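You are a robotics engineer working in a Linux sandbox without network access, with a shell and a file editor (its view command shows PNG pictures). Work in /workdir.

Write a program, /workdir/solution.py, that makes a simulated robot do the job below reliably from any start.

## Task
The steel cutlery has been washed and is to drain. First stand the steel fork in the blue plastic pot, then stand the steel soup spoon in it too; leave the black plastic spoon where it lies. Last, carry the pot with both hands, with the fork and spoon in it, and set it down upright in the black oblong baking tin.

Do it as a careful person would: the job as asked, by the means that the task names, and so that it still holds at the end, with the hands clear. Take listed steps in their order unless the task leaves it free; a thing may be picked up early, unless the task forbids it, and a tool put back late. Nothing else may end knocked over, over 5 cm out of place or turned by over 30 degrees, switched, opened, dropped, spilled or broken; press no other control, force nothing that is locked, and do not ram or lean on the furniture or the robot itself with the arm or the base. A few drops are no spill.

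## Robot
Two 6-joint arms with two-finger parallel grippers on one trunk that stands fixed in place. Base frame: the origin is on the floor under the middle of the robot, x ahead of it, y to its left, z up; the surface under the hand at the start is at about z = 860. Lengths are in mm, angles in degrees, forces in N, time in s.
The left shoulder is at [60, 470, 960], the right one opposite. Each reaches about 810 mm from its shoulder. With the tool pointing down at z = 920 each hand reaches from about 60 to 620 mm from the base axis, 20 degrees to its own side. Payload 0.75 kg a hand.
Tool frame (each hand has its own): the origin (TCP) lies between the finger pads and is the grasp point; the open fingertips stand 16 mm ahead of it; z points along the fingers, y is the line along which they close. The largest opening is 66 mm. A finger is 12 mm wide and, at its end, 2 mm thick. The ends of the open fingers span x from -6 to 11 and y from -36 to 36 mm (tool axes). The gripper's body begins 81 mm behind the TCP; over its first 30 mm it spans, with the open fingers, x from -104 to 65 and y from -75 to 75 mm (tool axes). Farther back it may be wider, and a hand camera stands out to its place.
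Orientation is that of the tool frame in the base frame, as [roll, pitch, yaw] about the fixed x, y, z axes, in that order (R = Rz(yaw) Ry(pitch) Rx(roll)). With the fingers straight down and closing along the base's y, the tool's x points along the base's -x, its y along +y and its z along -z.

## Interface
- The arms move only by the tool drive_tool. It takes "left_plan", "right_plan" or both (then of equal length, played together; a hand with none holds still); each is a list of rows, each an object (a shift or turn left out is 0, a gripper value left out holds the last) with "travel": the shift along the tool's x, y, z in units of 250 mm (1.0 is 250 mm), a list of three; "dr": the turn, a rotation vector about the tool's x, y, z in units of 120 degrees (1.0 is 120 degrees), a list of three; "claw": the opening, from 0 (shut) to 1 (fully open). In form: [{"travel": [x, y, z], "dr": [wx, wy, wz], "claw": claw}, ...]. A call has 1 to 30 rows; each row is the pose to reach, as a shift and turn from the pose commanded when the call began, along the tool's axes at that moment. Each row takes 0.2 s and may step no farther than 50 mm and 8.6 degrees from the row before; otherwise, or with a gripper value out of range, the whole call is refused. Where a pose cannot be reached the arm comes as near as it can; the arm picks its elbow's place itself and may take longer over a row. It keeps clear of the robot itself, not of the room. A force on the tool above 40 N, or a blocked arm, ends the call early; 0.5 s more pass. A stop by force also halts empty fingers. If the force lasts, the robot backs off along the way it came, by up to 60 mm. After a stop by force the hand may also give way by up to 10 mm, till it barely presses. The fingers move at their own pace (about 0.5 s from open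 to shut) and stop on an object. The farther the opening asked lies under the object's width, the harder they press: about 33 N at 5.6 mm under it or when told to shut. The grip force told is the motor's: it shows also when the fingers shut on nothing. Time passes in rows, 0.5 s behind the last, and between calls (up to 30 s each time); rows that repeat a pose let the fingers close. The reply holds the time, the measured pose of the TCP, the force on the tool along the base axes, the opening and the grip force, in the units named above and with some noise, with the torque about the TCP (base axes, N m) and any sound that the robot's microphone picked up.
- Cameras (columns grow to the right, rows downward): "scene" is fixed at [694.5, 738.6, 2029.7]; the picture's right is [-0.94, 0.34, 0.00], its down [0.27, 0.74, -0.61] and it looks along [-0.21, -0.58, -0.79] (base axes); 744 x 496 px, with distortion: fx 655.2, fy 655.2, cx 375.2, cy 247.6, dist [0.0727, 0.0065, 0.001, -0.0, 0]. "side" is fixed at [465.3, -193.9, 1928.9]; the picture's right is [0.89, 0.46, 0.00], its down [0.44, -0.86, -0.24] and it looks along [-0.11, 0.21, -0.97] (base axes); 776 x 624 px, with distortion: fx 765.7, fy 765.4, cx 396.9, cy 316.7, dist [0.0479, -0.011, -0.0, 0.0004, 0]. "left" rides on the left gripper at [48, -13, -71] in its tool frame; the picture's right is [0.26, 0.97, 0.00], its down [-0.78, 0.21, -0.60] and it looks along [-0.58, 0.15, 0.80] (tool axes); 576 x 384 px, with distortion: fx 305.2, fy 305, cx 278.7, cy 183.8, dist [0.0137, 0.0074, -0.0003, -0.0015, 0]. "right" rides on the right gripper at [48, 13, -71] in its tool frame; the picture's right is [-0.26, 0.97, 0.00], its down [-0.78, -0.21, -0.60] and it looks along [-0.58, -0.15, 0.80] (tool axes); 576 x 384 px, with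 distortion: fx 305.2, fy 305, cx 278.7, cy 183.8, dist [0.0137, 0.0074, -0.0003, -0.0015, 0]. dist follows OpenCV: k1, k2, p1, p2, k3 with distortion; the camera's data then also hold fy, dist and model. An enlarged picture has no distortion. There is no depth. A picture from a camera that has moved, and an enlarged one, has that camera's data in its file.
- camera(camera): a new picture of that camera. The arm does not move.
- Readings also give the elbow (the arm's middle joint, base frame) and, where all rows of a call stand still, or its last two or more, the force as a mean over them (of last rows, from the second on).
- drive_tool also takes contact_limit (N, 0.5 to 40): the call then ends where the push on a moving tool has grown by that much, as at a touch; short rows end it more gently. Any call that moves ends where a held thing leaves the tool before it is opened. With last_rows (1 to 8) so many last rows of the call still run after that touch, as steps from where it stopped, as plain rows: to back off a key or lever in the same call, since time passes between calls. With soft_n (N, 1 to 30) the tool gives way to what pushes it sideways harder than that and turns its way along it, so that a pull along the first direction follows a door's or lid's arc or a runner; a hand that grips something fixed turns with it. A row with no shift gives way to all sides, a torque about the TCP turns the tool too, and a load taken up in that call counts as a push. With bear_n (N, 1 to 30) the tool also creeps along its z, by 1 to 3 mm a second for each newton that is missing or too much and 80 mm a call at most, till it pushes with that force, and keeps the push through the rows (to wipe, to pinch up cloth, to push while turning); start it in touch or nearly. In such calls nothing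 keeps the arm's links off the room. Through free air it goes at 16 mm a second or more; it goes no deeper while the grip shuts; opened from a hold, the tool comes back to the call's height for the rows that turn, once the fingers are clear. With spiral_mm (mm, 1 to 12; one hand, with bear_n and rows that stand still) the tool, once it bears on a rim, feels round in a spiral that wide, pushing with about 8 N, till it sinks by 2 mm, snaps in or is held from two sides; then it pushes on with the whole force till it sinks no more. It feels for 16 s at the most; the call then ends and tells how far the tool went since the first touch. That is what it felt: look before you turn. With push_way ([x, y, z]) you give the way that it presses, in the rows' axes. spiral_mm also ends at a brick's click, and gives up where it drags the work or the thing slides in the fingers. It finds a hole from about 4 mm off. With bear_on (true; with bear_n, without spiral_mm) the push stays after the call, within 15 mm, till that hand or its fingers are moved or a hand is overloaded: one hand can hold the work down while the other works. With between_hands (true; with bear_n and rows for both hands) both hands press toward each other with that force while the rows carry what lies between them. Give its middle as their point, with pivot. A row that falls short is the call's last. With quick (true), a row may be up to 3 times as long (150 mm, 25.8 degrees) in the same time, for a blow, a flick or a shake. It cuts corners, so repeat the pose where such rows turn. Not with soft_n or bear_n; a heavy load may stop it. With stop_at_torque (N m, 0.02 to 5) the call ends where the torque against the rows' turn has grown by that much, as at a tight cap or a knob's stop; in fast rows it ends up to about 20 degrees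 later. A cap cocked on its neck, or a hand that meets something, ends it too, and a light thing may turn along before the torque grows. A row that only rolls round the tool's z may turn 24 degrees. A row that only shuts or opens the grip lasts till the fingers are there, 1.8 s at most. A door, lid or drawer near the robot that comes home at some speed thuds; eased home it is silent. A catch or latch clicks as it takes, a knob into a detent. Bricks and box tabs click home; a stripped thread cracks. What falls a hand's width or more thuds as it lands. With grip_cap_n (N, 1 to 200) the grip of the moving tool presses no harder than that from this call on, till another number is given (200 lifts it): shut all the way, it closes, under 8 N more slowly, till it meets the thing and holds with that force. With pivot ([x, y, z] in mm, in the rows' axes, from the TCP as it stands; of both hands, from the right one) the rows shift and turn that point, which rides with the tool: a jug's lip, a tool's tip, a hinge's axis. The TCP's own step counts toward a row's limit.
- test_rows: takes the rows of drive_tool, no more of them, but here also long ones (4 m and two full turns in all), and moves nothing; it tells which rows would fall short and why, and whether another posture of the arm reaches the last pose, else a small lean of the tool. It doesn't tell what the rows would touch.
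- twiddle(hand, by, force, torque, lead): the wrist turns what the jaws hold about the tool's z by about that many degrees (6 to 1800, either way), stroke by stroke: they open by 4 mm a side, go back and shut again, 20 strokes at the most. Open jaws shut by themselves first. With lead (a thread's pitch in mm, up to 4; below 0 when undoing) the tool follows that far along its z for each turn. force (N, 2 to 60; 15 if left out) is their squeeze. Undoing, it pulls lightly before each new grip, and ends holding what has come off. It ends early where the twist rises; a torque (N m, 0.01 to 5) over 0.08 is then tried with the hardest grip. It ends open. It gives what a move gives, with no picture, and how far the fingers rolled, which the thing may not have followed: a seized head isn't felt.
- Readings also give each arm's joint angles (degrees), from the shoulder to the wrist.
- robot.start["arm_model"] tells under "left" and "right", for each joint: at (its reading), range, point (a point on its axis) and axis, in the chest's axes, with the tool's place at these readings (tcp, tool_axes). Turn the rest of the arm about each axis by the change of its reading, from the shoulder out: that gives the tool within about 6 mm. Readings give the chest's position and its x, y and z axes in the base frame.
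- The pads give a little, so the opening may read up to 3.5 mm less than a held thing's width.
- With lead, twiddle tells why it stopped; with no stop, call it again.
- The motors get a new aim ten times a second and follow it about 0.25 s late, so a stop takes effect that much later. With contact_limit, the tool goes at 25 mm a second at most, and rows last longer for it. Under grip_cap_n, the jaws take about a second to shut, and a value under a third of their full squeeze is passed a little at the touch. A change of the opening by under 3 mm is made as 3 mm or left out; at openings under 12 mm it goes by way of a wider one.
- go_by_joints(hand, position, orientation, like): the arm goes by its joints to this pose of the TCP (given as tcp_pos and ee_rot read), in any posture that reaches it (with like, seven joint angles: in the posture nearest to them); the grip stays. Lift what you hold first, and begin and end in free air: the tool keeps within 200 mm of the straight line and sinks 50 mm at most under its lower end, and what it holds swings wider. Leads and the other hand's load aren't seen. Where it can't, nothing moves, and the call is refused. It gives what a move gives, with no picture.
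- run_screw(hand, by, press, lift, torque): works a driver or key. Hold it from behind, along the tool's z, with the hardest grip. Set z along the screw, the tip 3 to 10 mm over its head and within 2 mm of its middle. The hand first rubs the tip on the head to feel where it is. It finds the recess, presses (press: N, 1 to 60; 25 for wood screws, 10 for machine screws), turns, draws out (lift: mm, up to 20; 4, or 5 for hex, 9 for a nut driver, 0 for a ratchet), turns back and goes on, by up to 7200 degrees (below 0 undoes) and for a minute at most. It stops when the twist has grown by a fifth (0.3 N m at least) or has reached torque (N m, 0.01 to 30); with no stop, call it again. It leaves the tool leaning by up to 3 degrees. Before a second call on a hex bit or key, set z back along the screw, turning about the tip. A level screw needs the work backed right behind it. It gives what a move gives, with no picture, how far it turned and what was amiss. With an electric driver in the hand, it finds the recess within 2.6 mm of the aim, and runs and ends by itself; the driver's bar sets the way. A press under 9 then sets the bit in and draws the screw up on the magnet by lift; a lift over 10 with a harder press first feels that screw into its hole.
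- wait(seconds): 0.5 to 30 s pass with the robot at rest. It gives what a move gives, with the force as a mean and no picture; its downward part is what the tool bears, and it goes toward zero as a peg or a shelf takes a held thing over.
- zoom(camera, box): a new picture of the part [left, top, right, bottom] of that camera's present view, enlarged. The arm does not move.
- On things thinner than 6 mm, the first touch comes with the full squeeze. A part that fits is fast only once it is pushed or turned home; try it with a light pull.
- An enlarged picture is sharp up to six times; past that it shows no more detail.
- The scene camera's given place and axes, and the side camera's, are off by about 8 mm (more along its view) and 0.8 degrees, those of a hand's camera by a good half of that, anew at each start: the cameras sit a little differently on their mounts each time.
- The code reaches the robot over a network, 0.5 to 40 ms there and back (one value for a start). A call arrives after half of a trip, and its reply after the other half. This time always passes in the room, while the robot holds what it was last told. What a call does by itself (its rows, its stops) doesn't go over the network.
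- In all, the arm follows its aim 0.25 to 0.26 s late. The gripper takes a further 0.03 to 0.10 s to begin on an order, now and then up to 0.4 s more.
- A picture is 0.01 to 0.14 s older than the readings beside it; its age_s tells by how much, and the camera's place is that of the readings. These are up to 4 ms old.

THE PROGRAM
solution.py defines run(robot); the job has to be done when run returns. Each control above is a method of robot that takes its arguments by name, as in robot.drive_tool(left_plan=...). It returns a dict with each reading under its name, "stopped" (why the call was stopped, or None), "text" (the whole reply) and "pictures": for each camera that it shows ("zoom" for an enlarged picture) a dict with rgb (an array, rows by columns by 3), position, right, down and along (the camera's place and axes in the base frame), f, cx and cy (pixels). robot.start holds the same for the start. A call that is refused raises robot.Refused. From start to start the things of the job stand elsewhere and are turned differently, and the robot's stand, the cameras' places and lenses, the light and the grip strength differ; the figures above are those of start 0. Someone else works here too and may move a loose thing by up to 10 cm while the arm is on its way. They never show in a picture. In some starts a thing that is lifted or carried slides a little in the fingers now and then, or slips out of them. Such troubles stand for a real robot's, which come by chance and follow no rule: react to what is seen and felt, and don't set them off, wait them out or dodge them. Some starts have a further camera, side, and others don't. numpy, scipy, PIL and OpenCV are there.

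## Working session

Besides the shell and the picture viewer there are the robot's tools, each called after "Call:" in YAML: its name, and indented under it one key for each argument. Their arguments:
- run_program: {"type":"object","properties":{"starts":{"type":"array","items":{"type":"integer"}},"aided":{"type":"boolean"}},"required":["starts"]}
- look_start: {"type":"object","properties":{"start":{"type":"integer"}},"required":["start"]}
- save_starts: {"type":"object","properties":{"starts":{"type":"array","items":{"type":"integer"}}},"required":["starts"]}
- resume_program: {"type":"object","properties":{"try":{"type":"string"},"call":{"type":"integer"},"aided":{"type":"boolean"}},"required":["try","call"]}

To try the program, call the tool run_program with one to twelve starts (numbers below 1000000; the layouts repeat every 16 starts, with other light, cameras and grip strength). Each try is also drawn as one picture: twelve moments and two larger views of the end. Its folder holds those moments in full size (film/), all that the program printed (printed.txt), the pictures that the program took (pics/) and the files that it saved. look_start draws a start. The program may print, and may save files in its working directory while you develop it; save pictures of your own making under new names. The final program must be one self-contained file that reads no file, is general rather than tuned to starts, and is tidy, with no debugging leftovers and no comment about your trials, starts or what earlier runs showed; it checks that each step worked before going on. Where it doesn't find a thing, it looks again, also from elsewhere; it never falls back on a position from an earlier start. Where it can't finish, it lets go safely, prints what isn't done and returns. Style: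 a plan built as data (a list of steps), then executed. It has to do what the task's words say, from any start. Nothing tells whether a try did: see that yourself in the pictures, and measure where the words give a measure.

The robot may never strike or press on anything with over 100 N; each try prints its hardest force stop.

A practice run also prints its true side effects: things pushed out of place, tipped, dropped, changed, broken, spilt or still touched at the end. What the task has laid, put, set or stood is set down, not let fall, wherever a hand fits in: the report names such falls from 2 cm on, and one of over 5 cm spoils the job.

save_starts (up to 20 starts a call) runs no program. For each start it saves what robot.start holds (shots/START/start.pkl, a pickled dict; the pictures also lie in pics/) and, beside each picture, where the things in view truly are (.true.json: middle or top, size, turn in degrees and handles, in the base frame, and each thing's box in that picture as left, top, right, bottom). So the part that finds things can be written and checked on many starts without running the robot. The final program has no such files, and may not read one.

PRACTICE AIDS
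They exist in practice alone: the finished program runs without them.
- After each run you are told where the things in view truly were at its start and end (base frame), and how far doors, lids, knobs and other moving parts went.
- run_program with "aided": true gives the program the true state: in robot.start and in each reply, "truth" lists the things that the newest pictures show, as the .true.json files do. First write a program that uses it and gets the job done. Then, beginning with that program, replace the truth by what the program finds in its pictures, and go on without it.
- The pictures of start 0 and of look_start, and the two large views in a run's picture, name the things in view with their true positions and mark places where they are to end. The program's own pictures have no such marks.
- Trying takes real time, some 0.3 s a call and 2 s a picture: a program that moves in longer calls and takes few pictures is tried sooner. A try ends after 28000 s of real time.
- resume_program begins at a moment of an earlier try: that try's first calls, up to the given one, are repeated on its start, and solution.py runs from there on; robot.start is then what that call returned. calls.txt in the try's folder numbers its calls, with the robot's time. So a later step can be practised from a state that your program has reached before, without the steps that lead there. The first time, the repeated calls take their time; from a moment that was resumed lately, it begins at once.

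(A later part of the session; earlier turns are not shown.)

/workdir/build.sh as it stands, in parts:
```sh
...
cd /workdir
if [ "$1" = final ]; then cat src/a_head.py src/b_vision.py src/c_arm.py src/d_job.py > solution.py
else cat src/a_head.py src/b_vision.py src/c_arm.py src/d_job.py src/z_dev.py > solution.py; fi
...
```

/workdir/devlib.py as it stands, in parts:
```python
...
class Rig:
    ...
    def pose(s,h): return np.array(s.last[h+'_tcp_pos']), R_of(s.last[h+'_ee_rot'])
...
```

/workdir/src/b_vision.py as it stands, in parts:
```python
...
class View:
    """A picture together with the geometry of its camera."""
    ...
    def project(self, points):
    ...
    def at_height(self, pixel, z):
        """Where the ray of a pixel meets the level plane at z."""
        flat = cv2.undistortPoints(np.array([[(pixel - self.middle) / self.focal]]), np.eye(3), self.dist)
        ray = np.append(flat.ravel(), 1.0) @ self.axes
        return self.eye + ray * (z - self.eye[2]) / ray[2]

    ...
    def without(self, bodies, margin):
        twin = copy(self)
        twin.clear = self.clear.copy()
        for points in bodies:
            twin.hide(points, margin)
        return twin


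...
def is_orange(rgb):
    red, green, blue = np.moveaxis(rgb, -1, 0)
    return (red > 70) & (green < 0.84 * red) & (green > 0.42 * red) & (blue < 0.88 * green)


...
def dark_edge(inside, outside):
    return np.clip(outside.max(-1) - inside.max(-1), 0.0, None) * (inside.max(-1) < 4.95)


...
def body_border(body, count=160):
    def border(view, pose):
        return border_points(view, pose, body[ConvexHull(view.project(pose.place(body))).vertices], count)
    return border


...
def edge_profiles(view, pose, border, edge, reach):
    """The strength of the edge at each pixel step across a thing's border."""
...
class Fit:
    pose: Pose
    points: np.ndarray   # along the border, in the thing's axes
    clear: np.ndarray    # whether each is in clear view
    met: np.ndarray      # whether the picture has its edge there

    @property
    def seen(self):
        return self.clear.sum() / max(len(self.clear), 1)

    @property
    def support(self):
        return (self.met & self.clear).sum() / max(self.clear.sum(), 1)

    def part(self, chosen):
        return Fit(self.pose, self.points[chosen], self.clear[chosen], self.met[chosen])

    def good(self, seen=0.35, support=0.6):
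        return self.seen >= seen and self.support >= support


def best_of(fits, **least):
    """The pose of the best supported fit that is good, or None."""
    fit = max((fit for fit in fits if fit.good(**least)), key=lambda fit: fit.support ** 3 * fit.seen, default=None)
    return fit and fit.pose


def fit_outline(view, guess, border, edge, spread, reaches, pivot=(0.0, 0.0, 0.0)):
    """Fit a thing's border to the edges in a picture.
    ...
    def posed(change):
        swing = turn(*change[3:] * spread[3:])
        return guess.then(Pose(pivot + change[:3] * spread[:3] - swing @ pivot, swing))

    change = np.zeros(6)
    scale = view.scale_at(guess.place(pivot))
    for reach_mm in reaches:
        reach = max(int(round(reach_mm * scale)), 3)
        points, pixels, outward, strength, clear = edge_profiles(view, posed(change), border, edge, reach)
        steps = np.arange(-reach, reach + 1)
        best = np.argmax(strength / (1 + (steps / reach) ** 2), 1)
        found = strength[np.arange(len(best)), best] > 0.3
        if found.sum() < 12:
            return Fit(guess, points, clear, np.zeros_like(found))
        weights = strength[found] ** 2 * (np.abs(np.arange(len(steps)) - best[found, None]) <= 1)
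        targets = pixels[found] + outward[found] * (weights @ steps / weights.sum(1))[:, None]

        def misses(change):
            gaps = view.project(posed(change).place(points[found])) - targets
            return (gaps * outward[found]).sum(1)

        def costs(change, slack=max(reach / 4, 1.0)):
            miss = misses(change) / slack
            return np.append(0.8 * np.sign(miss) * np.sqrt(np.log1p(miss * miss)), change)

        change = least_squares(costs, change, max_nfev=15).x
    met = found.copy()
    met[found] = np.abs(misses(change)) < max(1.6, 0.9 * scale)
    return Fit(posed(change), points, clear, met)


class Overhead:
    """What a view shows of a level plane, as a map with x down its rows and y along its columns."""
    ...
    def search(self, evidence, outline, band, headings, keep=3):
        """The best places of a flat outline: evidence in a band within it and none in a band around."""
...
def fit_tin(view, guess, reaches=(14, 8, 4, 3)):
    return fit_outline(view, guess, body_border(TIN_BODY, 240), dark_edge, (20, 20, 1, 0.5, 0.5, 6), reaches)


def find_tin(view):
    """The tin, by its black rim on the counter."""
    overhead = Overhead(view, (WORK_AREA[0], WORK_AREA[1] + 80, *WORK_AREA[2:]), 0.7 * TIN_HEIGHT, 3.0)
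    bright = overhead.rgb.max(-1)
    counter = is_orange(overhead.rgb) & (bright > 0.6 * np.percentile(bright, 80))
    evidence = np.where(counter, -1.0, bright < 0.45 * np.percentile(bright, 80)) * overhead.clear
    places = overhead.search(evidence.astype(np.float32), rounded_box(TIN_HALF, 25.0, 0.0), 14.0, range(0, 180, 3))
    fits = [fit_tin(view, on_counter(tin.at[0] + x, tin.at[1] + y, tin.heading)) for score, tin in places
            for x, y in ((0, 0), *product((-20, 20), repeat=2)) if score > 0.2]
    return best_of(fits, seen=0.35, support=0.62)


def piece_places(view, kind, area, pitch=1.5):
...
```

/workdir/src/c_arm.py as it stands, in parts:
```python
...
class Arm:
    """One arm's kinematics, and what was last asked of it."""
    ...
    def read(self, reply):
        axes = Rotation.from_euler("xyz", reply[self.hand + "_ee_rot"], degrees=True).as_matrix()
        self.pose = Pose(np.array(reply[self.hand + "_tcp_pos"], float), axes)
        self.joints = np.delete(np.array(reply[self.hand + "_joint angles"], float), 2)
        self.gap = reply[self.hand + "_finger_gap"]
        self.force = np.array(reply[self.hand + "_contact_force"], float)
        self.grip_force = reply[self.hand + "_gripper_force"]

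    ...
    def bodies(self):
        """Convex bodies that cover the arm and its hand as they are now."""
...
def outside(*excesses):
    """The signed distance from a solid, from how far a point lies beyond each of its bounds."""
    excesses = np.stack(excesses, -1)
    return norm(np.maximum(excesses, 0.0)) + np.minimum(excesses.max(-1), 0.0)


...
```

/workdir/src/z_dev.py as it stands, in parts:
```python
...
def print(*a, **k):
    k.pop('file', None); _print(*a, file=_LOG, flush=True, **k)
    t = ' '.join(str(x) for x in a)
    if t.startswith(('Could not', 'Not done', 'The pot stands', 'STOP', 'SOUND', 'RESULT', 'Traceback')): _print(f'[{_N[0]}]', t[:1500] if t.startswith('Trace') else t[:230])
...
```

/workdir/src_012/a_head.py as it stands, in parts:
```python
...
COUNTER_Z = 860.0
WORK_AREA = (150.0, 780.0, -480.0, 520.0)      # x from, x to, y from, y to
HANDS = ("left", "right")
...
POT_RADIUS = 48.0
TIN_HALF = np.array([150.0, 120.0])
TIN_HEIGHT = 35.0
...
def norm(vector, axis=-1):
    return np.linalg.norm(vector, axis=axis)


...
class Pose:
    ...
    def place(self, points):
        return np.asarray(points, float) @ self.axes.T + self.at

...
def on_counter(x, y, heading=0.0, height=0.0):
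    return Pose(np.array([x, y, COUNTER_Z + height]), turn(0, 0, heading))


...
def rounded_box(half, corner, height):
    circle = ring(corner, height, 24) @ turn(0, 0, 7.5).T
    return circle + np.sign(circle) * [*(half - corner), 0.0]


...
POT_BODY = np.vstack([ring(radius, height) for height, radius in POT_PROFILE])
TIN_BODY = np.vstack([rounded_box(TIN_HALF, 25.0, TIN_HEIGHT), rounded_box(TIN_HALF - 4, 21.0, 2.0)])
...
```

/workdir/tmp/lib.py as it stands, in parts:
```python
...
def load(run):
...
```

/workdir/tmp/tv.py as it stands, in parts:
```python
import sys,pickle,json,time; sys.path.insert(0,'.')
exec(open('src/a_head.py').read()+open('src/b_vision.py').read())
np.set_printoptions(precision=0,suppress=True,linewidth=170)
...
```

View /workdir/tmp/a.png

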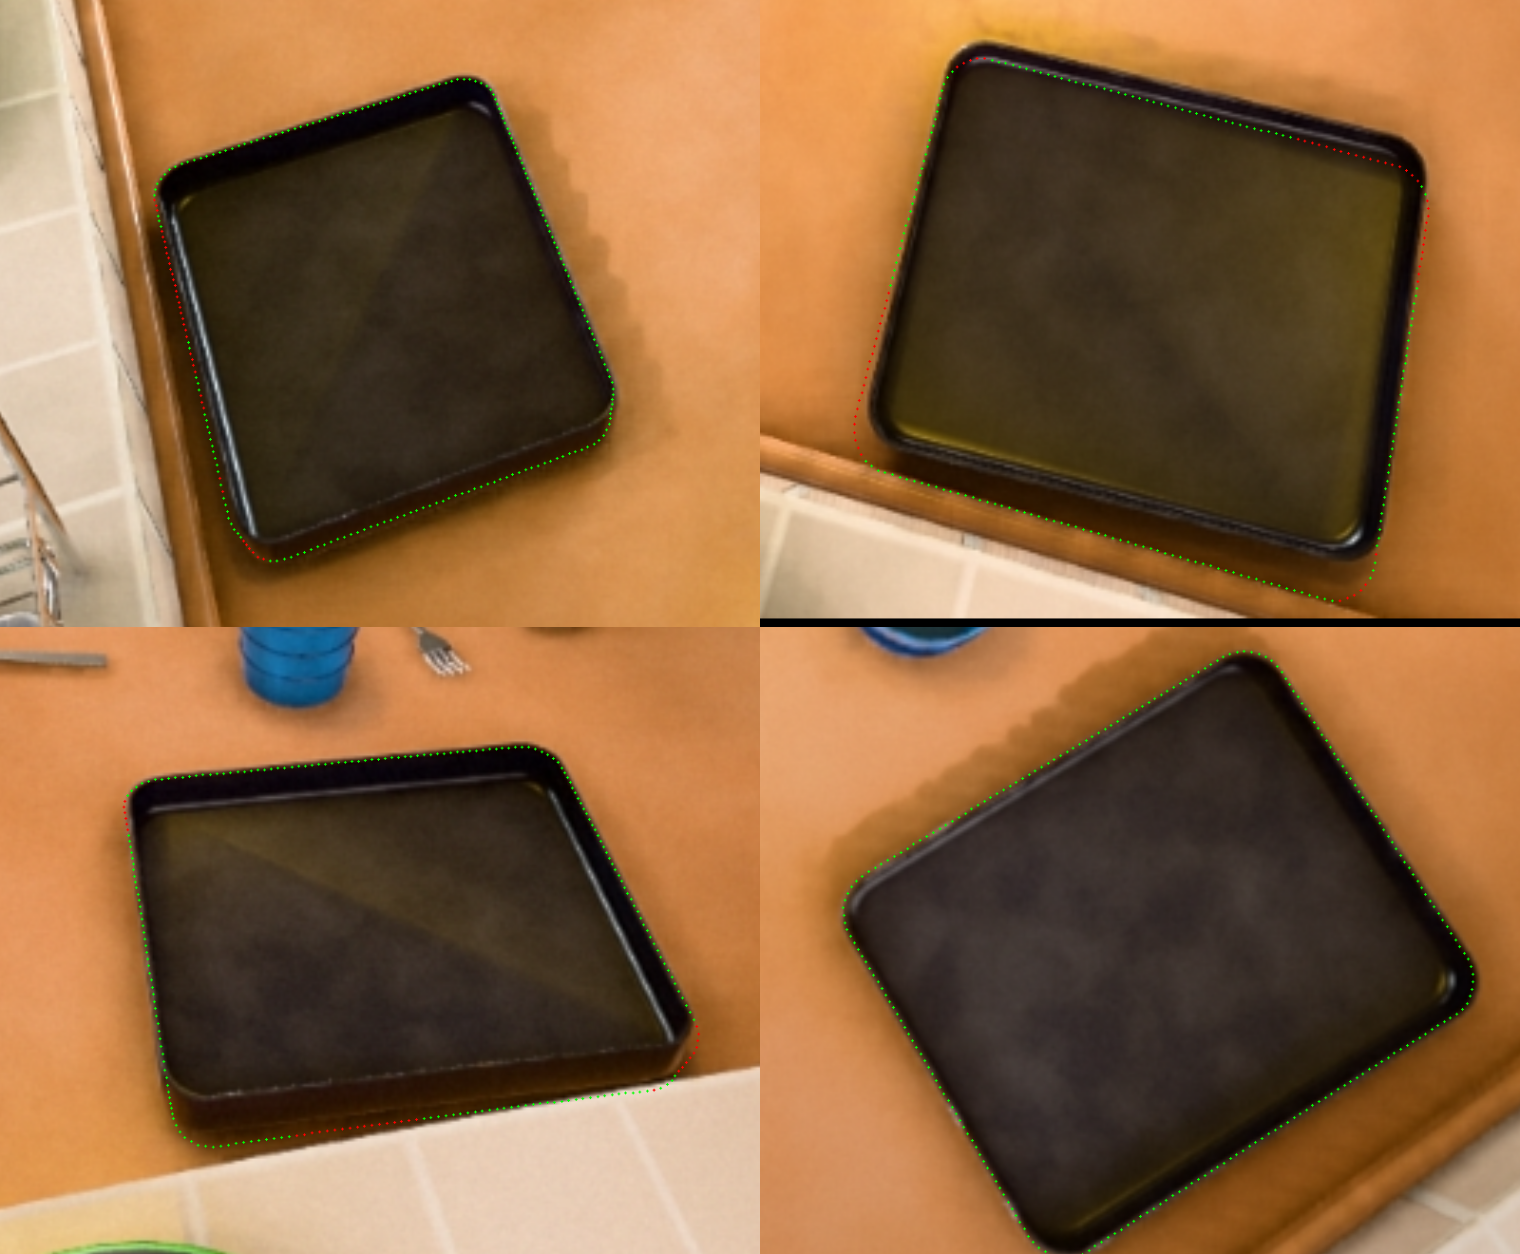

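```bash
cd /workdir && cat > tmp/t3.py <<'E'
import sys; sys.path.insert(0,'/workdir/tmp')
import lib
from lib import *
import pickle
cases=[]
if os.path.exists('tmp/t3.pkl'): cases=pickle.load(open('tmp/t3.pkl','rb'))
else:
  for s in range(16):
    d=pickle.load(open(f'shots/{s}/start.pkl','rb')); T={}
    for c in ['scene','side','left','right']:
        for th in json.load(open(f'shots/{s}/pics/000_{c}.true.json'))['things']: T[th['name']]=th
    arms=[Arm(h,d) for h in HANDS]
    for c in ('scene','side'):
        if c in d['pictures']:
            v=View(d['pictures'][c]).without([b for a in arms for b in a.bodies()],6); cases.append((f's{s}{c}',d['pictures'][c],v.clear>.5,T['pie tin']))
  for run in sorted(glob.glob('runs/01[25]*')):
    run=run[5:]; start,log=load(run); arms=[Arm(h,start) for h in HANDS]; T={t['name']:t for t in start['truth']}; seen=Counter()
    for n in range(1,len(log)):
        name,kw,r=log[n]
        if not isinstance(r,dict): continue
        if 'left_tcp_pos' in r:
            for a in arms: a.read(r)
        for t in r.get('truth') or []: T[t['name']]=t
        if name=='camera' and kw['camera'] in('scene','side'):
            c=kw['camera']; carry=norm(arms[0].pose.at-arms[1].pose.at)<120; park=arms[0].pose.at[0]<130 and arms[1].pose.at[0]<130
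            key=(c,carry,park); seen[key]+=1
            if (carry or park) and seen[key]==1:
                v=View(r['pictures'][c]).without([b for a in arms for b in a.bodies()],6).without([on_counter(*T['cutlery pot']['centre'][:2],0,T['cutlery pot']['centre'][2]-918).place(POT_BODY)],6)
                cases.append((f'{run}:{n}{c}'+('C' if carry else ''),r['pictures'][c],v.clear>.5,T['pie tin']))
  pickle.dump(cases,open('tmp/t3.pkl','wb'))
def mk(lim,warm):
    def e(inside,outside):
        ok=(outside[...,0]-outside[...,2]>warm)|(outside.min(-1)>4.8)
        return np.clip(outside.max(-1)-inside.max(-1),0,None)*(inside.max(-1)<lim)*ok
    return e
def mk2(lim,warm):
    def e(inside,outside):
        step=outside-inside
        return np.clip(step[...,0],0,None)*np.clip((lim-inside[...,0])/.3,0,1)*((outside[...,0]-outside[...,2]>warm)|(outside.min(-1)>4.8))
    return e
E={'old':dark_edge,'a':mk(4.3,.3),'b':mk2(4.5,.4)}
for tag,pic,clear,t in cases:
    v=View(pic); v.clear=clear.astype(np.float32); o=f'{tag:24}'
    for k,e in E.items():
        lib.fit_tin=lambda view,guess,reaches=(14,8,4,3),e=e: fit_outline(view,guess,body_border(TIN_BODY,240),e,(20,20,1,.5,.5,6),reaches)
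        tin=lib.find_tin(v)
        if tin: f=lib.fit_tin(v,tin,(4,3)); o+=f' | {k} {np.round(tin.at[:2]-t["centre"][:2]).astype(int)} {f.seen:.2f}/{f.support:.2f}'
        else: o+=f' | {k} None'
    print(o,flush=True)
E
timeout 570 python3 tmp/t3.py
```

```text
s0scene                  | old [ 1 -1] 1.00/0.83 | a [-2 -9] 1.00/0.74 | b [-2 -9] 1.00/0.74
s0side                   | old [4 8] 1.00/1.00 | a [5 9] 1.00/0.78 | b [5 8] 1.00/0.79
s1scene                  | old [10  1] 1.00/0.93 | a [12  1] 1.00/0.90 | b [11  1] 1.00/0.90
s1side                   | old [ -4 -12] 1.00/0.98 | a [ -5 -12] 1.00/0.84 | b [ -4 -12] 1.00/0.90
s2scene                  | old [-6 -4] 0.79/0.85 | a [-5 -4] 0.78/0.84 | b [-5 -3] 0.79/0.84
s2side                   | old [-30  -1] 1.00/1.00 | a [-32  -1] 1.00/0.71 | b [-32  -1] 1.00/0.72
s3scene                  | old [ 1 17] 0.67/0.89 | a [-2 11] 0.68/0.68 | b [-2 11] 0.68/0.68
s3side                   | old [-5  7] 1.00/1.00 | a [-5  7] 1.00/1.00 | b [-5  7] 1.00/1.00
s4scene                  | old [-6  0] 0.87/1.00 | a [-6 -1] 0.88/0.89 | b [-6 -1] 0.88/0.95
s4side                   | old [2 8] 0.55/1.00 | a [2 8] 0.55/0.93 | b [2 8] 0.55/0.93
s5scene                  | old [-10 -15] 1.00/0.99 | a [-10 -15] 1.00/0.99 | b [-10 -15] 1.00/1.00
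s5side                   | old [-10  -2] 1.00/1.00 | a [-9 -2] 1.00/1.00 | b [-9 -2] 1.00/1.00
s6scene                  | old [-7 -2] 1.00/1.00 | a [-8 -3] 1.00/0.98 | b [-8 -3] 1.00/0.99
s6side                   | old [-3  2] 1.00/0.99 | a [-4  2] 1.00/0.81 | b [-3  2] 1.00/0.85
s7scene                  | old [-10  -8] 1.00/1.00 | a [-10  -7] 1.00/1.00 | b [-10  -7] 1.00/1.00
s7side                   | old [4 1] 0.81/0.99 | a [4 1] 0.81/0.96 | b [4 1] 0.81/1.00
s8scene                  | old [ 3 -4] 0.90/1.00 | a [ 3 -4] 0.90/1.00 | b [ 3 -4] 0.90/1.00
s8side                   | old [-5  5] 1.00/0.99 | a [-5  7] 1.00/0.92 | b [-5  6] 1.00/0.95
s9scene                  | old [-3 -1] 1.00/0.99 | a [-2 -1] 1.00/0.96 | b [-2 -1] 1.00/0.97
s9side                   | old [-6 -1] 1.00/1.00 | a [-6 -1] 1.00/0.86 | b [-5 -1] 1.00/0.95
s10scene                 | old [4 8] 1.00/1.00 | a [4 8] 1.00/1.00 | b [3 8] 1.00/0.99
s10side                  | old [-4 11] 1.00/1.00 | a [-4 11] 1.00/1.00 | b [-4 11] 1.00/1.00
s11scene                 | old [ 4 12] 1.00/0.82 | a [ 5 12] 1.00/0.81 | b [ 5 12] 1.00/0.80
s11side                  | old [ 13 -11] 1.00/0.74 | a None | b None
s12scene                 | old [3 7] 0.84/0.95 | a [ 4 -2] 0.86/0.97 | b [ 4 -1] 0.86/1.00
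s12side                  | old [0 1] 1.00/0.97 | a [0 1] 1.00/0.97 | b [0 1] 1.00/0.96
s13scene                 | old [ 0 -3] 1.00/0.86 | a [-7 -1] 1.00/0.93 | b [-7 -1] 1.00/0.95
s13side                  | old [-2  1] 1.00/1.00 | a [-2  1] 1.00/0.85 | b [-2  1] 1.00/0.90
s14scene                 | old [ 7 12] 0.67/1.00 | a [ 6 11] 0.67/1.00 | b [ 7 11] 0.67/1.00
s14side                  | old [-2 -1] 1.00/1.00 | a [-2  0] 1.00/0.84 | b [-1 -1] 1.00/0.91
s15scene                 | old [13 -6] 0.81/0.81 | a [  9 -14] 0.83/0.85 | b [  9 -14] 0.84/0.80
s15side                  | old [-9 12] 0.91/1.00 | a [-10  11] 0.91/0.68 | b [-10  12] 0.91/0.71
012_start3:6scene        | old [ 1 17] 0.67/0.89 | a [-1 17] 0.67/0.66 | b [-2 11] 0.68/0.69
012_start3:7side         | old [-5  7] 1.00/1.00 | a [-5  7] 1.00/1.00 | b [-5  7] 1.00/1.00
012_start4:6scene        | old [-6  0] 0.87/1.00 | a [-6 -1] 0.88/0.92 | b [-6  0] 0.88/0.99
012_start4:7side         | old [ 3 10] 0.92/1.00 | a [ 4 10] 0.93/0.99 | b [ 4 10] 0.93/1.00
012_start4:255sideC      | old [ 3 11] 0.54/0.95 | a [ 3 11] 0.53/0.93 | b [ 3 11] 0.53/0.93
012_start5:5scene        | old [-10 -15] 1.00/0.99 | a [-10 -15] 1.00/0.99 | b [-10 -15] 1.00/1.00
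012_start5:6side         | old [-10  -2] 1.00/1.00 | a [-8 -2] 1.00/1.00 | b [-10  -2] 1.00/1.00
012_start5:218sceneC     | old [-10 -14] 0.55/0.96 | a [-10 -14] 0.55/0.96 | b [-10 -14] 0.55/0.98
012_start7:5scene        | old [-10  -8] 1.00/1.00 | a [-10  -7] 1.00/1.00 | b [-10  -7] 1.00/1.00
012_start7:6side         | old [5 1] 1.00/1.00 | a [5 0] 1.00/0.96 | b [5 0] 1.00/1.00
015_start10:5scene       | old [4 8] 1.00/1.00 | a [4 8] 1.00/0.99 | b [3 8] 1.00/0.98
015_start10:6side        | old [-3 11] 1.00/1.00 | a [-4 11] 1.00/1.00 | b [-3 11] 1.00/1.00
015_start10:205sceneC    | old [2 8] 0.49/1.00 | a [2 8] 0.49/1.00 | b [2 8] 0.50/1.00
015_start11:5scene       | old [ 5 12] 1.00/0.84 | a [ 5 12] 1.00/0.84 | b [ 5 12] 1.00/0.83
015_start11:6side        | old [ 12 -12] 1.00/0.74 | a [  0 -10] 1.00/0.72 | b [ 0 -8] 1.00/0.68
015_start11:216sceneC    | old [18 21] 0.67/0.88 | a [ 1 12] 0.64/0.71 | b [ 1 12] 0.64/0.71
015_start12:5scene       | old [1 0] 0.86/1.00 | a [ 4 -1] 0.86/0.99 | b [ 4 -1] 0.86/0.99
015_start12:6side        | old [-2  0] 1.00/0.97 | a [-1  1] 1.00/0.97 | b [0 1] 1.00/0.97
015_start12:208sceneC    | old [1 0] 0.55/0.94 | a [1 0] 0.55/0.94 | b [1 0] 0.55/0.94
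015_start13:7scene       | old [ 0 -3] 1.00/0.86 | a [-7 -1] 1.00/0.93 | b [-7 -1] 1.00/0.95
015_start13:8side        | old [-2  1] 1.00/1.00 | a [-2  1] 1.00/0.83 | b [-2  1] 1.00/0.90
015_start13:202sceneC    | old [-27   1] 0.67/0.86 | a [-27  -1] 0.67/0.83 | b [-9 -2] 0.70/0.96
015_start3:6scene        | old [ 1 17] 0.67/0.89 | a [-1 17] 0.67/0.66 | b [-2 11] 0.68/0.69
015_start3:7side         | old [-5  7] 1.00/1.00 | a [-5  6] 1.00/1.00 | b [-5  7] 1.00/1.00
015_start6:6scene        | old [-7 -2] 0.92/1.00 | a [-8 -2] 0.92/0.99 | b [-8 -3] 0.92/1.00
015_start6:7side         | old [-3  2] 1.00/0.99 | a [-4  2] 1.00/0.81 | b [-3  1] 1.00/0.83
015_start6:257sceneC     | old [-8 -2] 0.61/1.00 | a [-8 -2] 0.62/0.99 | b [-8 -3] 0.62/0.99
```

```bash
cd /workdir && cat > tmp/t4.py <<'E'
import sys; sys.path.insert(0,'/workdir/tmp')
import lib
from lib import *
cases=pickle.load(open('tmp/t3.pkl','rb'))
def soft(inside,outside):
    return dark_edge(inside,outside)*np.clip((4.75-inside[...,0])/.5,.3,1)*np.clip((outside[...,0]-outside[...,2])/.4+(outside.min(-1)>4.8),.3,1)
def contrast(v,f,e):
    _,_,_,s,clear=edge_profiles(v,f.pose,body_border(TIN_BODY,240),e,1)
    return np.minimum(s.max(1),2.5)[clear].mean()
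def find(view,e):
    overhead = Overhead(view, (WORK_AREA[0], WORK_AREA[1] + 80, *WORK_AREA[2:]), 0.7 * TIN_HEIGHT, 3.0)
    bright = overhead.rgb.max(-1)
    counter = is_orange(overhead.rgb) & (bright > 0.6 * np.percentile(bright, 80))
    evidence = np.where(counter, -1.0, bright < 0.45 * np.percentile(bright, 80)) * overhead.clear
    places = overhead.search(evidence.astype(np.float32), rounded_box(TIN_HALF, 25.0, 0.0), 14.0, range(0, 180, 3),keep=1)
    fits = [fit_outline(view, on_counter(tin.at[0] + x, tin.at[1] + y, tin.heading),body_border(TIN_BODY,240),e,(20,20,1,.5,.5,6),(14,8,4,3)) for score, tin in places
            for x, y in product((0,-20,20), repeat=2) if score > 0.2]
    return [f for f in fits if f.good(.35,.55)]
for tag,pic,clear,t in cases:
    if not any(k in tag for k in ('s0sc','s3sc','s11','s12sc','s13sc','s15sc','s2sc','start11','start13','start12:5')): continue
    v=View(pic); v.clear=clear.astype(np.float32); o=f'{tag:24}'
    for k,e in (('old',dark_edge),('soft',soft)):
        fs=find(v,e); u={}
        for f in fs: u.setdefault(tuple(np.round((f.pose.at[:2]-t["centre"][:2])/3).astype(int)*3),f)
        o+=f'\n     {k} '+' '.join(f'{np.array(p)} {f.support:.2f} c{contrast(v,f,e):.2f}' for p,f in sorted(u.items(),key=lambda x:-contrast(v,x[1],e))[:4])
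    print(o,flush=True)
E
timeout 570 python3 tmp/t4.py
```

```text
s0scene                 
     old [-3 -9] 0.80 c1.46 [ -3 -12] 0.74 c1.43 [-3 -3] 0.75 c1.42 [ -9 -12] 0.72 c1.37
     soft [-3 -9] 0.76 c1.45 [-6 -9] 0.68 c1.30 [ -6 -12] 0.68 c1.26
s2scene                 
     old [-6 -3] 0.85 c1.71 [-3  3] 0.81 c1.61 [-12  -3] 0.90 c1.57 [-15  -3] 0.82 c1.43
     soft [-6 -3] 0.85 c1.69 [-12  -3] 0.73 c1.38 [-15  -3] 0.75 c1.28
s3scene                 
     old [ 0 15] 0.78 c1.82 [ 0 18] 0.89 c1.81 [-3  9] 0.71 c1.77 [ 6 15] 0.64 c1.49
     soft [-3 12] 0.69 c1.77 [ 0 18] 0.70 c1.74 [ 0 15] 0.70 c1.74
s11scene                
     old [ 3 12] 0.80 c1.43 [ 6 21] 0.78 c1.39 [-6 12] 0.66 c1.10 [-9 18] 0.65 c1.09
     soft [ 6 12] 0.80 c1.42 [ 6 18] 0.72 c1.34 [-9 12] 0.64 c0.87 [15 18] 0.60 c0.84
s11side                 
     old [  3 -12] 0.56 c1.46 [ 12 -12] 0.72 c1.31
     soft 
s12scene                
     old [3 0] 0.98 c1.78 [3 6] 0.91 c1.69 [6 0] 0.75 c1.64 [6 9] 0.71 c1.59
     soft [3 0] 0.98 c1.79 [6 0] 0.74 c1.63 [3 6] 0.87 c1.63 [6 9] 0.69 c1.57
s13scene                
     old [ 0 -3] 0.83 c1.95 [ 3 -3] 0.80 c1.95 [-6 -3] 0.83 c1.82
     soft [ 0 -3] 0.87 c1.88 [-6 -3] 0.80 c1.76 [-6  0] 0.92 c1.73
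s15scene                
     old [  9 -15] 0.77 c1.74 [12 -6] 0.75 c1.69 [ 12 -12] 0.84 c1.66 [  3 -24] 0.74 c1.55
     soft [  9 -15] 0.83 c1.67 [  9 -12] 0.78 c1.58 [  3 -24] 0.73 c1.40
015_start11:5scene      
     old [ 6 12] 0.83 c1.44 [ 6 21] 0.81 c1.40 [-6 12] 0.65 c1.09 [-9 18] 0.65 c1.08
     soft [ 6 12] 0.83 c1.43 [ 6 18] 0.76 c1.34 [-9 12] 0.64 c0.86 [15 12] 0.60 c0.85
015_start11:6side       
     old [  0 -12] 0.56 c1.68 [ 12 -12] 0.73 c1.30
     soft 
015_start11:216sceneC   
     old [-9 12] 0.87 c1.26 [-9 21] 0.84 c1.19 [18 21] 0.88 c1.03 [18 12] 0.84 c1.01
     soft [18 12] 0.78 c0.92 [18 18] 0.80 c0.89 [-9 12] 0.85 c0.88 [-9 18] 0.82 c0.81
015_start12:5scene      
     old [3 0] 0.98 c1.78 [3 6] 0.92 c1.70 [6 0] 0.75 c1.63 [6 9] 0.71 c1.59
     soft [3 0] 0.97 c1.78 [3 6] 0.86 c1.64 [6 0] 0.74 c1.62 [6 9] 0.69 c1.60
015_start13:7scene      
     old [ 0 -3] 0.85 c1.94 [ 3 -3] 0.75 c1.93 [-6 -3] 0.83 c1.80
     soft [ 0 -3] 0.87 c1.86 [-6 -3] 0.87 c1.73 [-6  0] 0.88 c1.71
015_start13:8side       
     old [-3  0] 1.00 c1.90 [0 3] 0.94 c1.81 [-3  3] 0.98 c1.76
     soft [-3  3] 0.97 c1.84 [-3  0] 0.98 c1.84
015_start13:202sceneC   
     old [ 6 -3] 0.76 c1.68 [-3 -3] 0.76 c1.60 [-6 -3] 0.75 c1.58
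     soft [-6 -3] 0.74 c1.53 [ 6 -3] 0.72 c1.44
```

```bash
cd /workdir && cat > tmp/t4.py <<'E'
import sys; sys.path.insert(0,'/workdir/tmp')
import lib
from lib import *
cases=pickle.load(open('tmp/t3.pkl','rb'))
def contrast(v,f,e):
    _,_,_,s,clear=edge_profiles(v,f.pose,body_border(TIN_BODY,240),e,1)
    return np.minimum(s.max(1),2.5)[clear].mean()
def find(view,e):
    overhead = Overhead(view, (WORK_AREA[0], WORK_AREA[1] + 80, *WORK_AREA[2:]), 0.7 * TIN_HEIGHT, 3.0)
    bright = overhead.rgb.max(-1)
    counter = is_orange(overhead.rgb) & (bright > 0.6 * np.percentile(bright, 80))
    evidence = np.where(counter, -1.0, bright < 0.45 * np.percentile(bright, 80)) * overhead.clear
    places = overhead.search(evidence.astype(np.float32), rounded_box(TIN_HALF, 25.0, 0.0), 14.0, range(0, 180, 3),keep=1)
    fits = [fit_outline(view, on_counter(tin.at[0] + x, tin.at[1] + y, tin.heading),body_border(TIN_BODY,240),e,(20,20,8,.7,.7,6),(14,8,4,3)) for score, tin in places
            for x, y in product((0,-20,20), repeat=2) if score > 0.2]
    return [f for f in fits if f.good(.35,.55)]
for tag,pic,clear,t in cases:
    if not any(k in tag for k in ('s0sc','s3sc','s11','s12sc','s13sc','s15sc','s2s','start11','start13','start12:5','C')): continue
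    v=View(pic); v.clear=clear.astype(np.float32); o=f'{tag:24}'
    for k,e in (('old',dark_edge),):
        fs=find(v,e); u={}
        for f in fs:
            at=v.at_height(v.project(f.pose.place([0,0,30])),890)
            u.setdefault(tuple(np.round((at[:2]-t["centre"][:2])/3).astype(int)*3),f)
        o+=' '.join(f'{np.array(p)} z{f.pose.at[2]-860:.0f} {f.support:.2f} c{contrast(v,f,e):.2f} |' for p,f in sorted(u.items(),key=lambda x:-contrast(v,x[1],e))[:4])
    print(o,flush=True)
E
timeout 570 python3 tmp/t4.py
```

```text
s0scene                 [-9 -9] z-36 0.99 c1.72 | [ -6 -18] z-45 0.87 c1.63 | [-9  0] z-24 0.90 c1.61 | [ 0 -9] z18 0.90 c1.52 |
s2scene                 [-9 -3] z-24 1.00 c1.84 | [0 3] z17 0.91 c1.72 | [-9  3] z-10 0.89 c1.67 | [-12  -3] z-17 0.76 c1.57 |
s2side                  [-30  -3] z-17 1.00 c1.68 | [-21  -3] z-15 0.92 c1.54 | [-18  -3] z-1 0.90 c1.43 | [-12  -3] z-13 0.56 c1.08 |
s3scene                 [-9 15] z-38 1.00 c2.02 | [ 0 15] z4 0.88 c1.81 | [ 3 12] z-7 0.80 c1.61 |
s11scene                [-3 15] z-47 0.96 c1.75 | [-3  9] z-50 0.86 c1.70 | [-3  6] z-52 0.74 c1.61 | [ 0 21] z-31 0.81 c1.53 |
s11side                 [ -3 -12] z-23 0.83 c1.85 | [ 12 -12] z-11 0.78 c1.43 | [12 -9] z-15 0.80 c1.42 | [ 9 -9] z-16 0.82 c1.42 |
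s12scene                [3 3] z-22 1.00 c1.80 | [3 9] z-13 0.95 c1.72 | [9 9] z15 0.84 c1.72 | [6 9] z-1 0.72 c1.61 |
s13scene                [ 6 -3] z-7 0.85 c2.02 | [ 3 -3] z-10 0.89 c1.98 | [-3 -3] z-14 0.91 c1.78 | [-15  -3] z-23 0.85 c1.75 |
s15scene                [ 9 -3] z-15 0.91 c1.92 | [  9 -24] z-24 0.92 c1.86 | [  6 -24] z-25 0.91 c1.86 | [12 -6] z3 0.82 c1.72 |
012_start4:255sideC     [3 9] z-12 0.96 c1.67 | [0 9] z-12 0.96 c1.67 |
012_start5:218sceneC    [ -9 -21] z-7 0.95 c1.67 | [ -9 -15] z-2 0.95 c1.63 | [-15 -18] z-28 0.88 c1.57 | [-9 -9] z6 0.98 c1.56 |
015_start10:205sceneC   [3 9] z-9 1.00 c2.11 | [ 0 18] z12 0.90 c1.69 | [42  9] z-10 0.75 c0.75 | [39 18] z15 0.79 c0.62 |
015_start11:5scene      [-3 15] z-47 0.96 c1.75 | [-3  6] z-53 0.73 c1.61 | [ 0 21] z-31 0.83 c1.53 | [12  9] z42 0.93 c1.52 |
015_start11:6side       [ -3 -12] z-23 0.82 c1.84 | [12 -9] z-12 0.75 c1.42 | [ 9 -9] z-16 0.82 c1.41 | [  3 -18] z27 0.65 c1.39 |
015_start11:216sceneC   [-6 12] z-17 0.88 c1.28 | [-9 18] z10 0.85 c1.19 | [-9 21] z15 0.83 c1.18 | [15 21] z13 0.89 c1.04 |
015_start12:5scene      [3 3] z-22 1.00 c1.79 | [9 9] z16 0.81 c1.71 | [3 9] z-12 0.95 c1.71 | [6 9] z7 0.74 c1.68 |
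015_start12:208sceneC   [3 3] z-21 1.00 c1.46 | [3 9] z-5 0.91 c1.26 | [24  9] z-9 0.72 c1.17 | [27  6] z-19 0.61 c1.11 |
015_start13:7scene      [ 6 -3] z-7 0.85 c2.00 | [ 3 -3] z-10 0.89 c1.96 | [-3 -3] z-13 0.90 c1.75 | [-18  -3] z-23 0.84 c1.72 |
015_start13:8side       [-3  0] z-16 1.00 c1.92 | [3 0] z-29 0.97 c1.85 |
015_start13:202sceneC   [ 9 -6] z-22 0.94 c1.97 | [ 0 -3] z-13 0.77 c1.64 | [-3 -3] z-14 0.86 c1.53 |
015_start6:257sceneC    [-6 -3] z-10 1.00 c1.63 | [ 6 -3] z-10 0.89 c1.25 | [ 9 -3] z-11 0.91 c1.25 |
```

```bash
cd /workdir && python3 - <<'E'
def sub(f,a,b):
    s=open(f).read(); assert s.count(a)==1,(f,a,s.count(a)); open(f,'w').write(s.replace(a,b))
H,V,A,J='src/a_head.py','src/b_vision.py','src/c_arm.py','src/d_job.py'
sub(V,'''    met: np.ndarray      # whether the picture has its edge there
''','''    edges: np.ndarray    # how strong an edge the picture has there; 0 for none
''')
sub(V,'''        return (self.met & self.clear).sum() / max(self.clear.sum(), 1)
''','''        return np.count_nonzero(self.edges[self.clear]) / max(self.clear.sum(), 1)

    @property
    def contrast(self):
        return self.edges[self.clear].clip(0.0, 2.5).sum() / max(self.clear.sum(), 1)
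''')
sub(V,'self.met[chosen]','self.edges[chosen]')
sub(V,'''        found = strength[np.arange(len(best)), best] > 0.3
        if found.sum() < 12:
            return Fit(guess, points, clear, np.zeros_like(found))
''','''        edges = strength[np.arange(len(best)), best]
        found = edges > 0.3
        if found.sum() < 12:
            return Fit(guess, points, clear, 0.0 * edges)
''')
sub(V,'return Fit(posed(change), points, clear, met)','return Fit(posed(change), points, clear, edges * met)')
sub(V,'''    return fit_outline(view, guess, body_border(TIN_BODY, 240), dark_edge, (20, 20, 1, 0.5, 0.5, 6), reaches)
''','''    """Fit the tin.  A camera's error along its view makes it seem higher or lower, which is taken out again."""
    fit = fit_outline(view, guess, body_border(TIN_BODY, 240), dark_edge, (20, 20, 4, 0.5, 0.5, 6), reaches)
    x, y, _ = view.at_height(view.project(fit.pose.at), COUNTER_Z)
    return replace(fit, pose=on_counter(x, y, fit.pose.heading))
''')
sub(V,'''range(0, 180, 3))
    fits = [fit_tin(view, on_counter(tin.at[0] + x, tin.at[1] + y, tin.heading)) for score, tin in places
            for x, y in ((0, 0), *product((-20, 20), repeat=2)) if score > 0.2]
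    return best_of(fits, seen=0.35, support=0.62)
''','''range(0, 180, 3))
    fits = [fit_tin(view, on_counter(tin.at[0] + x, tin.at[1] + y, tin.heading)) for score, tin in places
            for x, y in product((0, -18, 18), repeat=2) if score > max(0.2, 0.7 * places[0][0])]
    fit = max((fit for fit in fits if fit.good(0.35, 0.7)), key=lambda fit: fit.contrast, default=None)
    return fit and fit.pose
''')
sub(H,'TIN_HALF = np.array([150.0, 120.0])','TIN_HALF = np.array([147.5, 117.5])')
E
cat > tmp/t4.py <<'E'
import sys; sys.path.insert(0,'/workdir/tmp')
from lib import *
cases=pickle.load(open('tmp/t3.pkl','rb')); o=[]
for tag,pic,clear,t in cases:
    v=View(pic); v.clear=clear.astype(np.float32); t0=time.time(); tin=find_tin(v); dt=time.time()-t0
    if tin: f=fit_tin(v,tin,(8,4,3)); o.append(f'{tag:22} {np.round(tin.at[:2]-t["centre"][:2]).astype(int)!s:10} {f.seen:.2f}/{f.support:.2f} c{f.contrast:.2f} {norm(f.pose.at-tin.at):.0f} {dt:.1f}s')
    else: o.append(f'{tag:22} None')
for a,b in zip(o[:29],o[29:]+['']): print(f'{a:60}',b)
E
timeout 570 python3 tmp/t4.py
```

```text
s0scene                [ -7 -11]  1.00/0.99 c1.71 1 0.3s     s14side                [-3 -2]    1.00/1.00 c1.95 0 0.2s
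s0side                 [4 8]      1.00/1.00 c1.79 0 0.3s     s15scene               [  8 -11]  0.85/0.94 c1.88 0 0.3s
s1scene                [11  3]    1.00/1.00 c1.70 0 0.3s     s15side                [-9 12]    0.92/1.00 c1.62 0 0.3s
s1side                 [ -5 -13]  1.00/1.00 c1.83 0 0.3s     012_start3:6scene      [-7 13]    0.70/0.99 c2.03 0 0.3s
s2scene                [-9 -2]    0.80/1.00 c1.82 0 0.3s     012_start3:7side       [-4  8]    1.00/1.00 c2.02 0 0.2s
s2side                 [-30  -3]  1.00/1.00 c1.66 0 0.3s     012_start4:6scene      [-5  1]    0.87/1.00 c1.76 0 0.3s
s3scene                [-7 13]    0.70/1.00 c2.04 0 0.3s     012_start4:7side       [ 2 10]    0.92/1.00 c2.12 0 0.2s
s3side                 [-4  8]    1.00/1.00 c2.03 0 0.2s     012_start4:255sideC    [ 2 10]    0.54/0.96 c1.68 0 0.4s
s4scene                [-5  1]    0.87/1.00 c1.67 0 0.3s     012_start5:5scene      [-10 -13]  1.00/0.99 c1.72 0 0.3s
s4side                 [ 2 10]    0.56/1.00 c2.23 0 0.4s     012_start5:6side       [-9 -2]    1.00/1.00 c2.35 0 0.2s
s5scene                [-10 -13]  1.00/0.99 c1.71 0 0.3s     012_start5:218sceneC   [ -8 -19]  0.54/0.95 c1.56 4 0.5s
s5side                 [-9 -2]    1.00/1.00 c2.35 0 0.3s     012_start7:5scene      [-9 -9]    1.00/1.00 c1.81 0 0.7s
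s6scene                [-5 -2]    1.00/1.00 c1.89 0 0.2s     012_start7:6side       [3 0]      1.00/1.00 c1.88 0 0.3s
s6side                 [0 2]      1.00/0.98 c2.04 0 0.3s     015_start10:5scene     [ 4 10]    1.00/1.00 c1.87 0 0.3s
s7scene                [-9 -9]    1.00/1.00 c1.82 0 0.7s     015_start10:6side      [-4 10]    1.00/1.00 c1.82 0 0.5s
s7side                 [4 0]      0.81/1.00 c1.99 0 0.3s     015_start10:205sceneC  [ 4 10]    0.49/1.00 c2.11 0 0.5s
s8scene                [ 4 -4]    0.90/1.00 c1.93 0 0.2s     015_start11:5scene     [-1 12]    1.00/0.93 c1.65 0 0.6s
s8side                 [-5  3]    1.00/1.00 c1.88 0 0.3s     015_start11:6side      [ -3 -11]  1.00/0.81 c1.81 0 0.3s
s9scene                [-3  1]    1.00/0.97 c1.69 0 0.5s     015_start11:216sceneC  [-5 13]    0.63/0.89 c1.23 0 0.6s
s9side                 [-5 -2]    1.00/1.00 c1.93 0 0.2s     015_start12:5scene     [4 2]      0.85/1.00 c1.78 0 0.3s
s10scene               [ 4 10]    1.00/1.00 c1.85 0 0.3s     015_start12:6side      [0 0]      1.00/0.98 c1.72 0 0.8s
s10side                [-3 10]    1.00/1.00 c1.84 0 0.5s     015_start12:208sceneC  [4 2]      0.55/1.00 c1.44 0 0.6s
s11scene               [-1 12]    1.00/0.94 c1.66 1 0.6s     015_start13:7scene     [ 2 -4]    1.00/0.89 c1.85 0 0.3s
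s11side                [ -3 -11]  1.00/0.83 c1.82 0 0.3s     015_start13:8side      [-2  0]    1.00/1.00 c1.91 0 0.2s
s12scene               [4 2]      0.85/1.00 c1.79 0 0.3s     015_start13:202sceneC  [ 9 -4]    0.74/0.92 c1.86 0 0.3s
s12side                [0 0]      1.00/0.97 c1.71 0 0.8s     015_start3:6scene      [-7 13]    0.70/0.99 c2.03 0 0.3s
s13scene               [ 1 -4]    1.00/0.89 c1.86 0 0.3s     015_start3:7side       [-4  8]    1.00/1.00 c2.02 0 0.2s
s13side                [-2  0]    1.00/1.00 c1.90 0 0.2s     015_start6:6scene      [-5 -2]    0.93/1.00 c1.89 0 0.4s
s14scene               [ 7 13]    0.68/0.98 c2.24 0 0.2s     015_start6:7side       [0 2]      1.00/0.98 c2.05 0 0.3s
```

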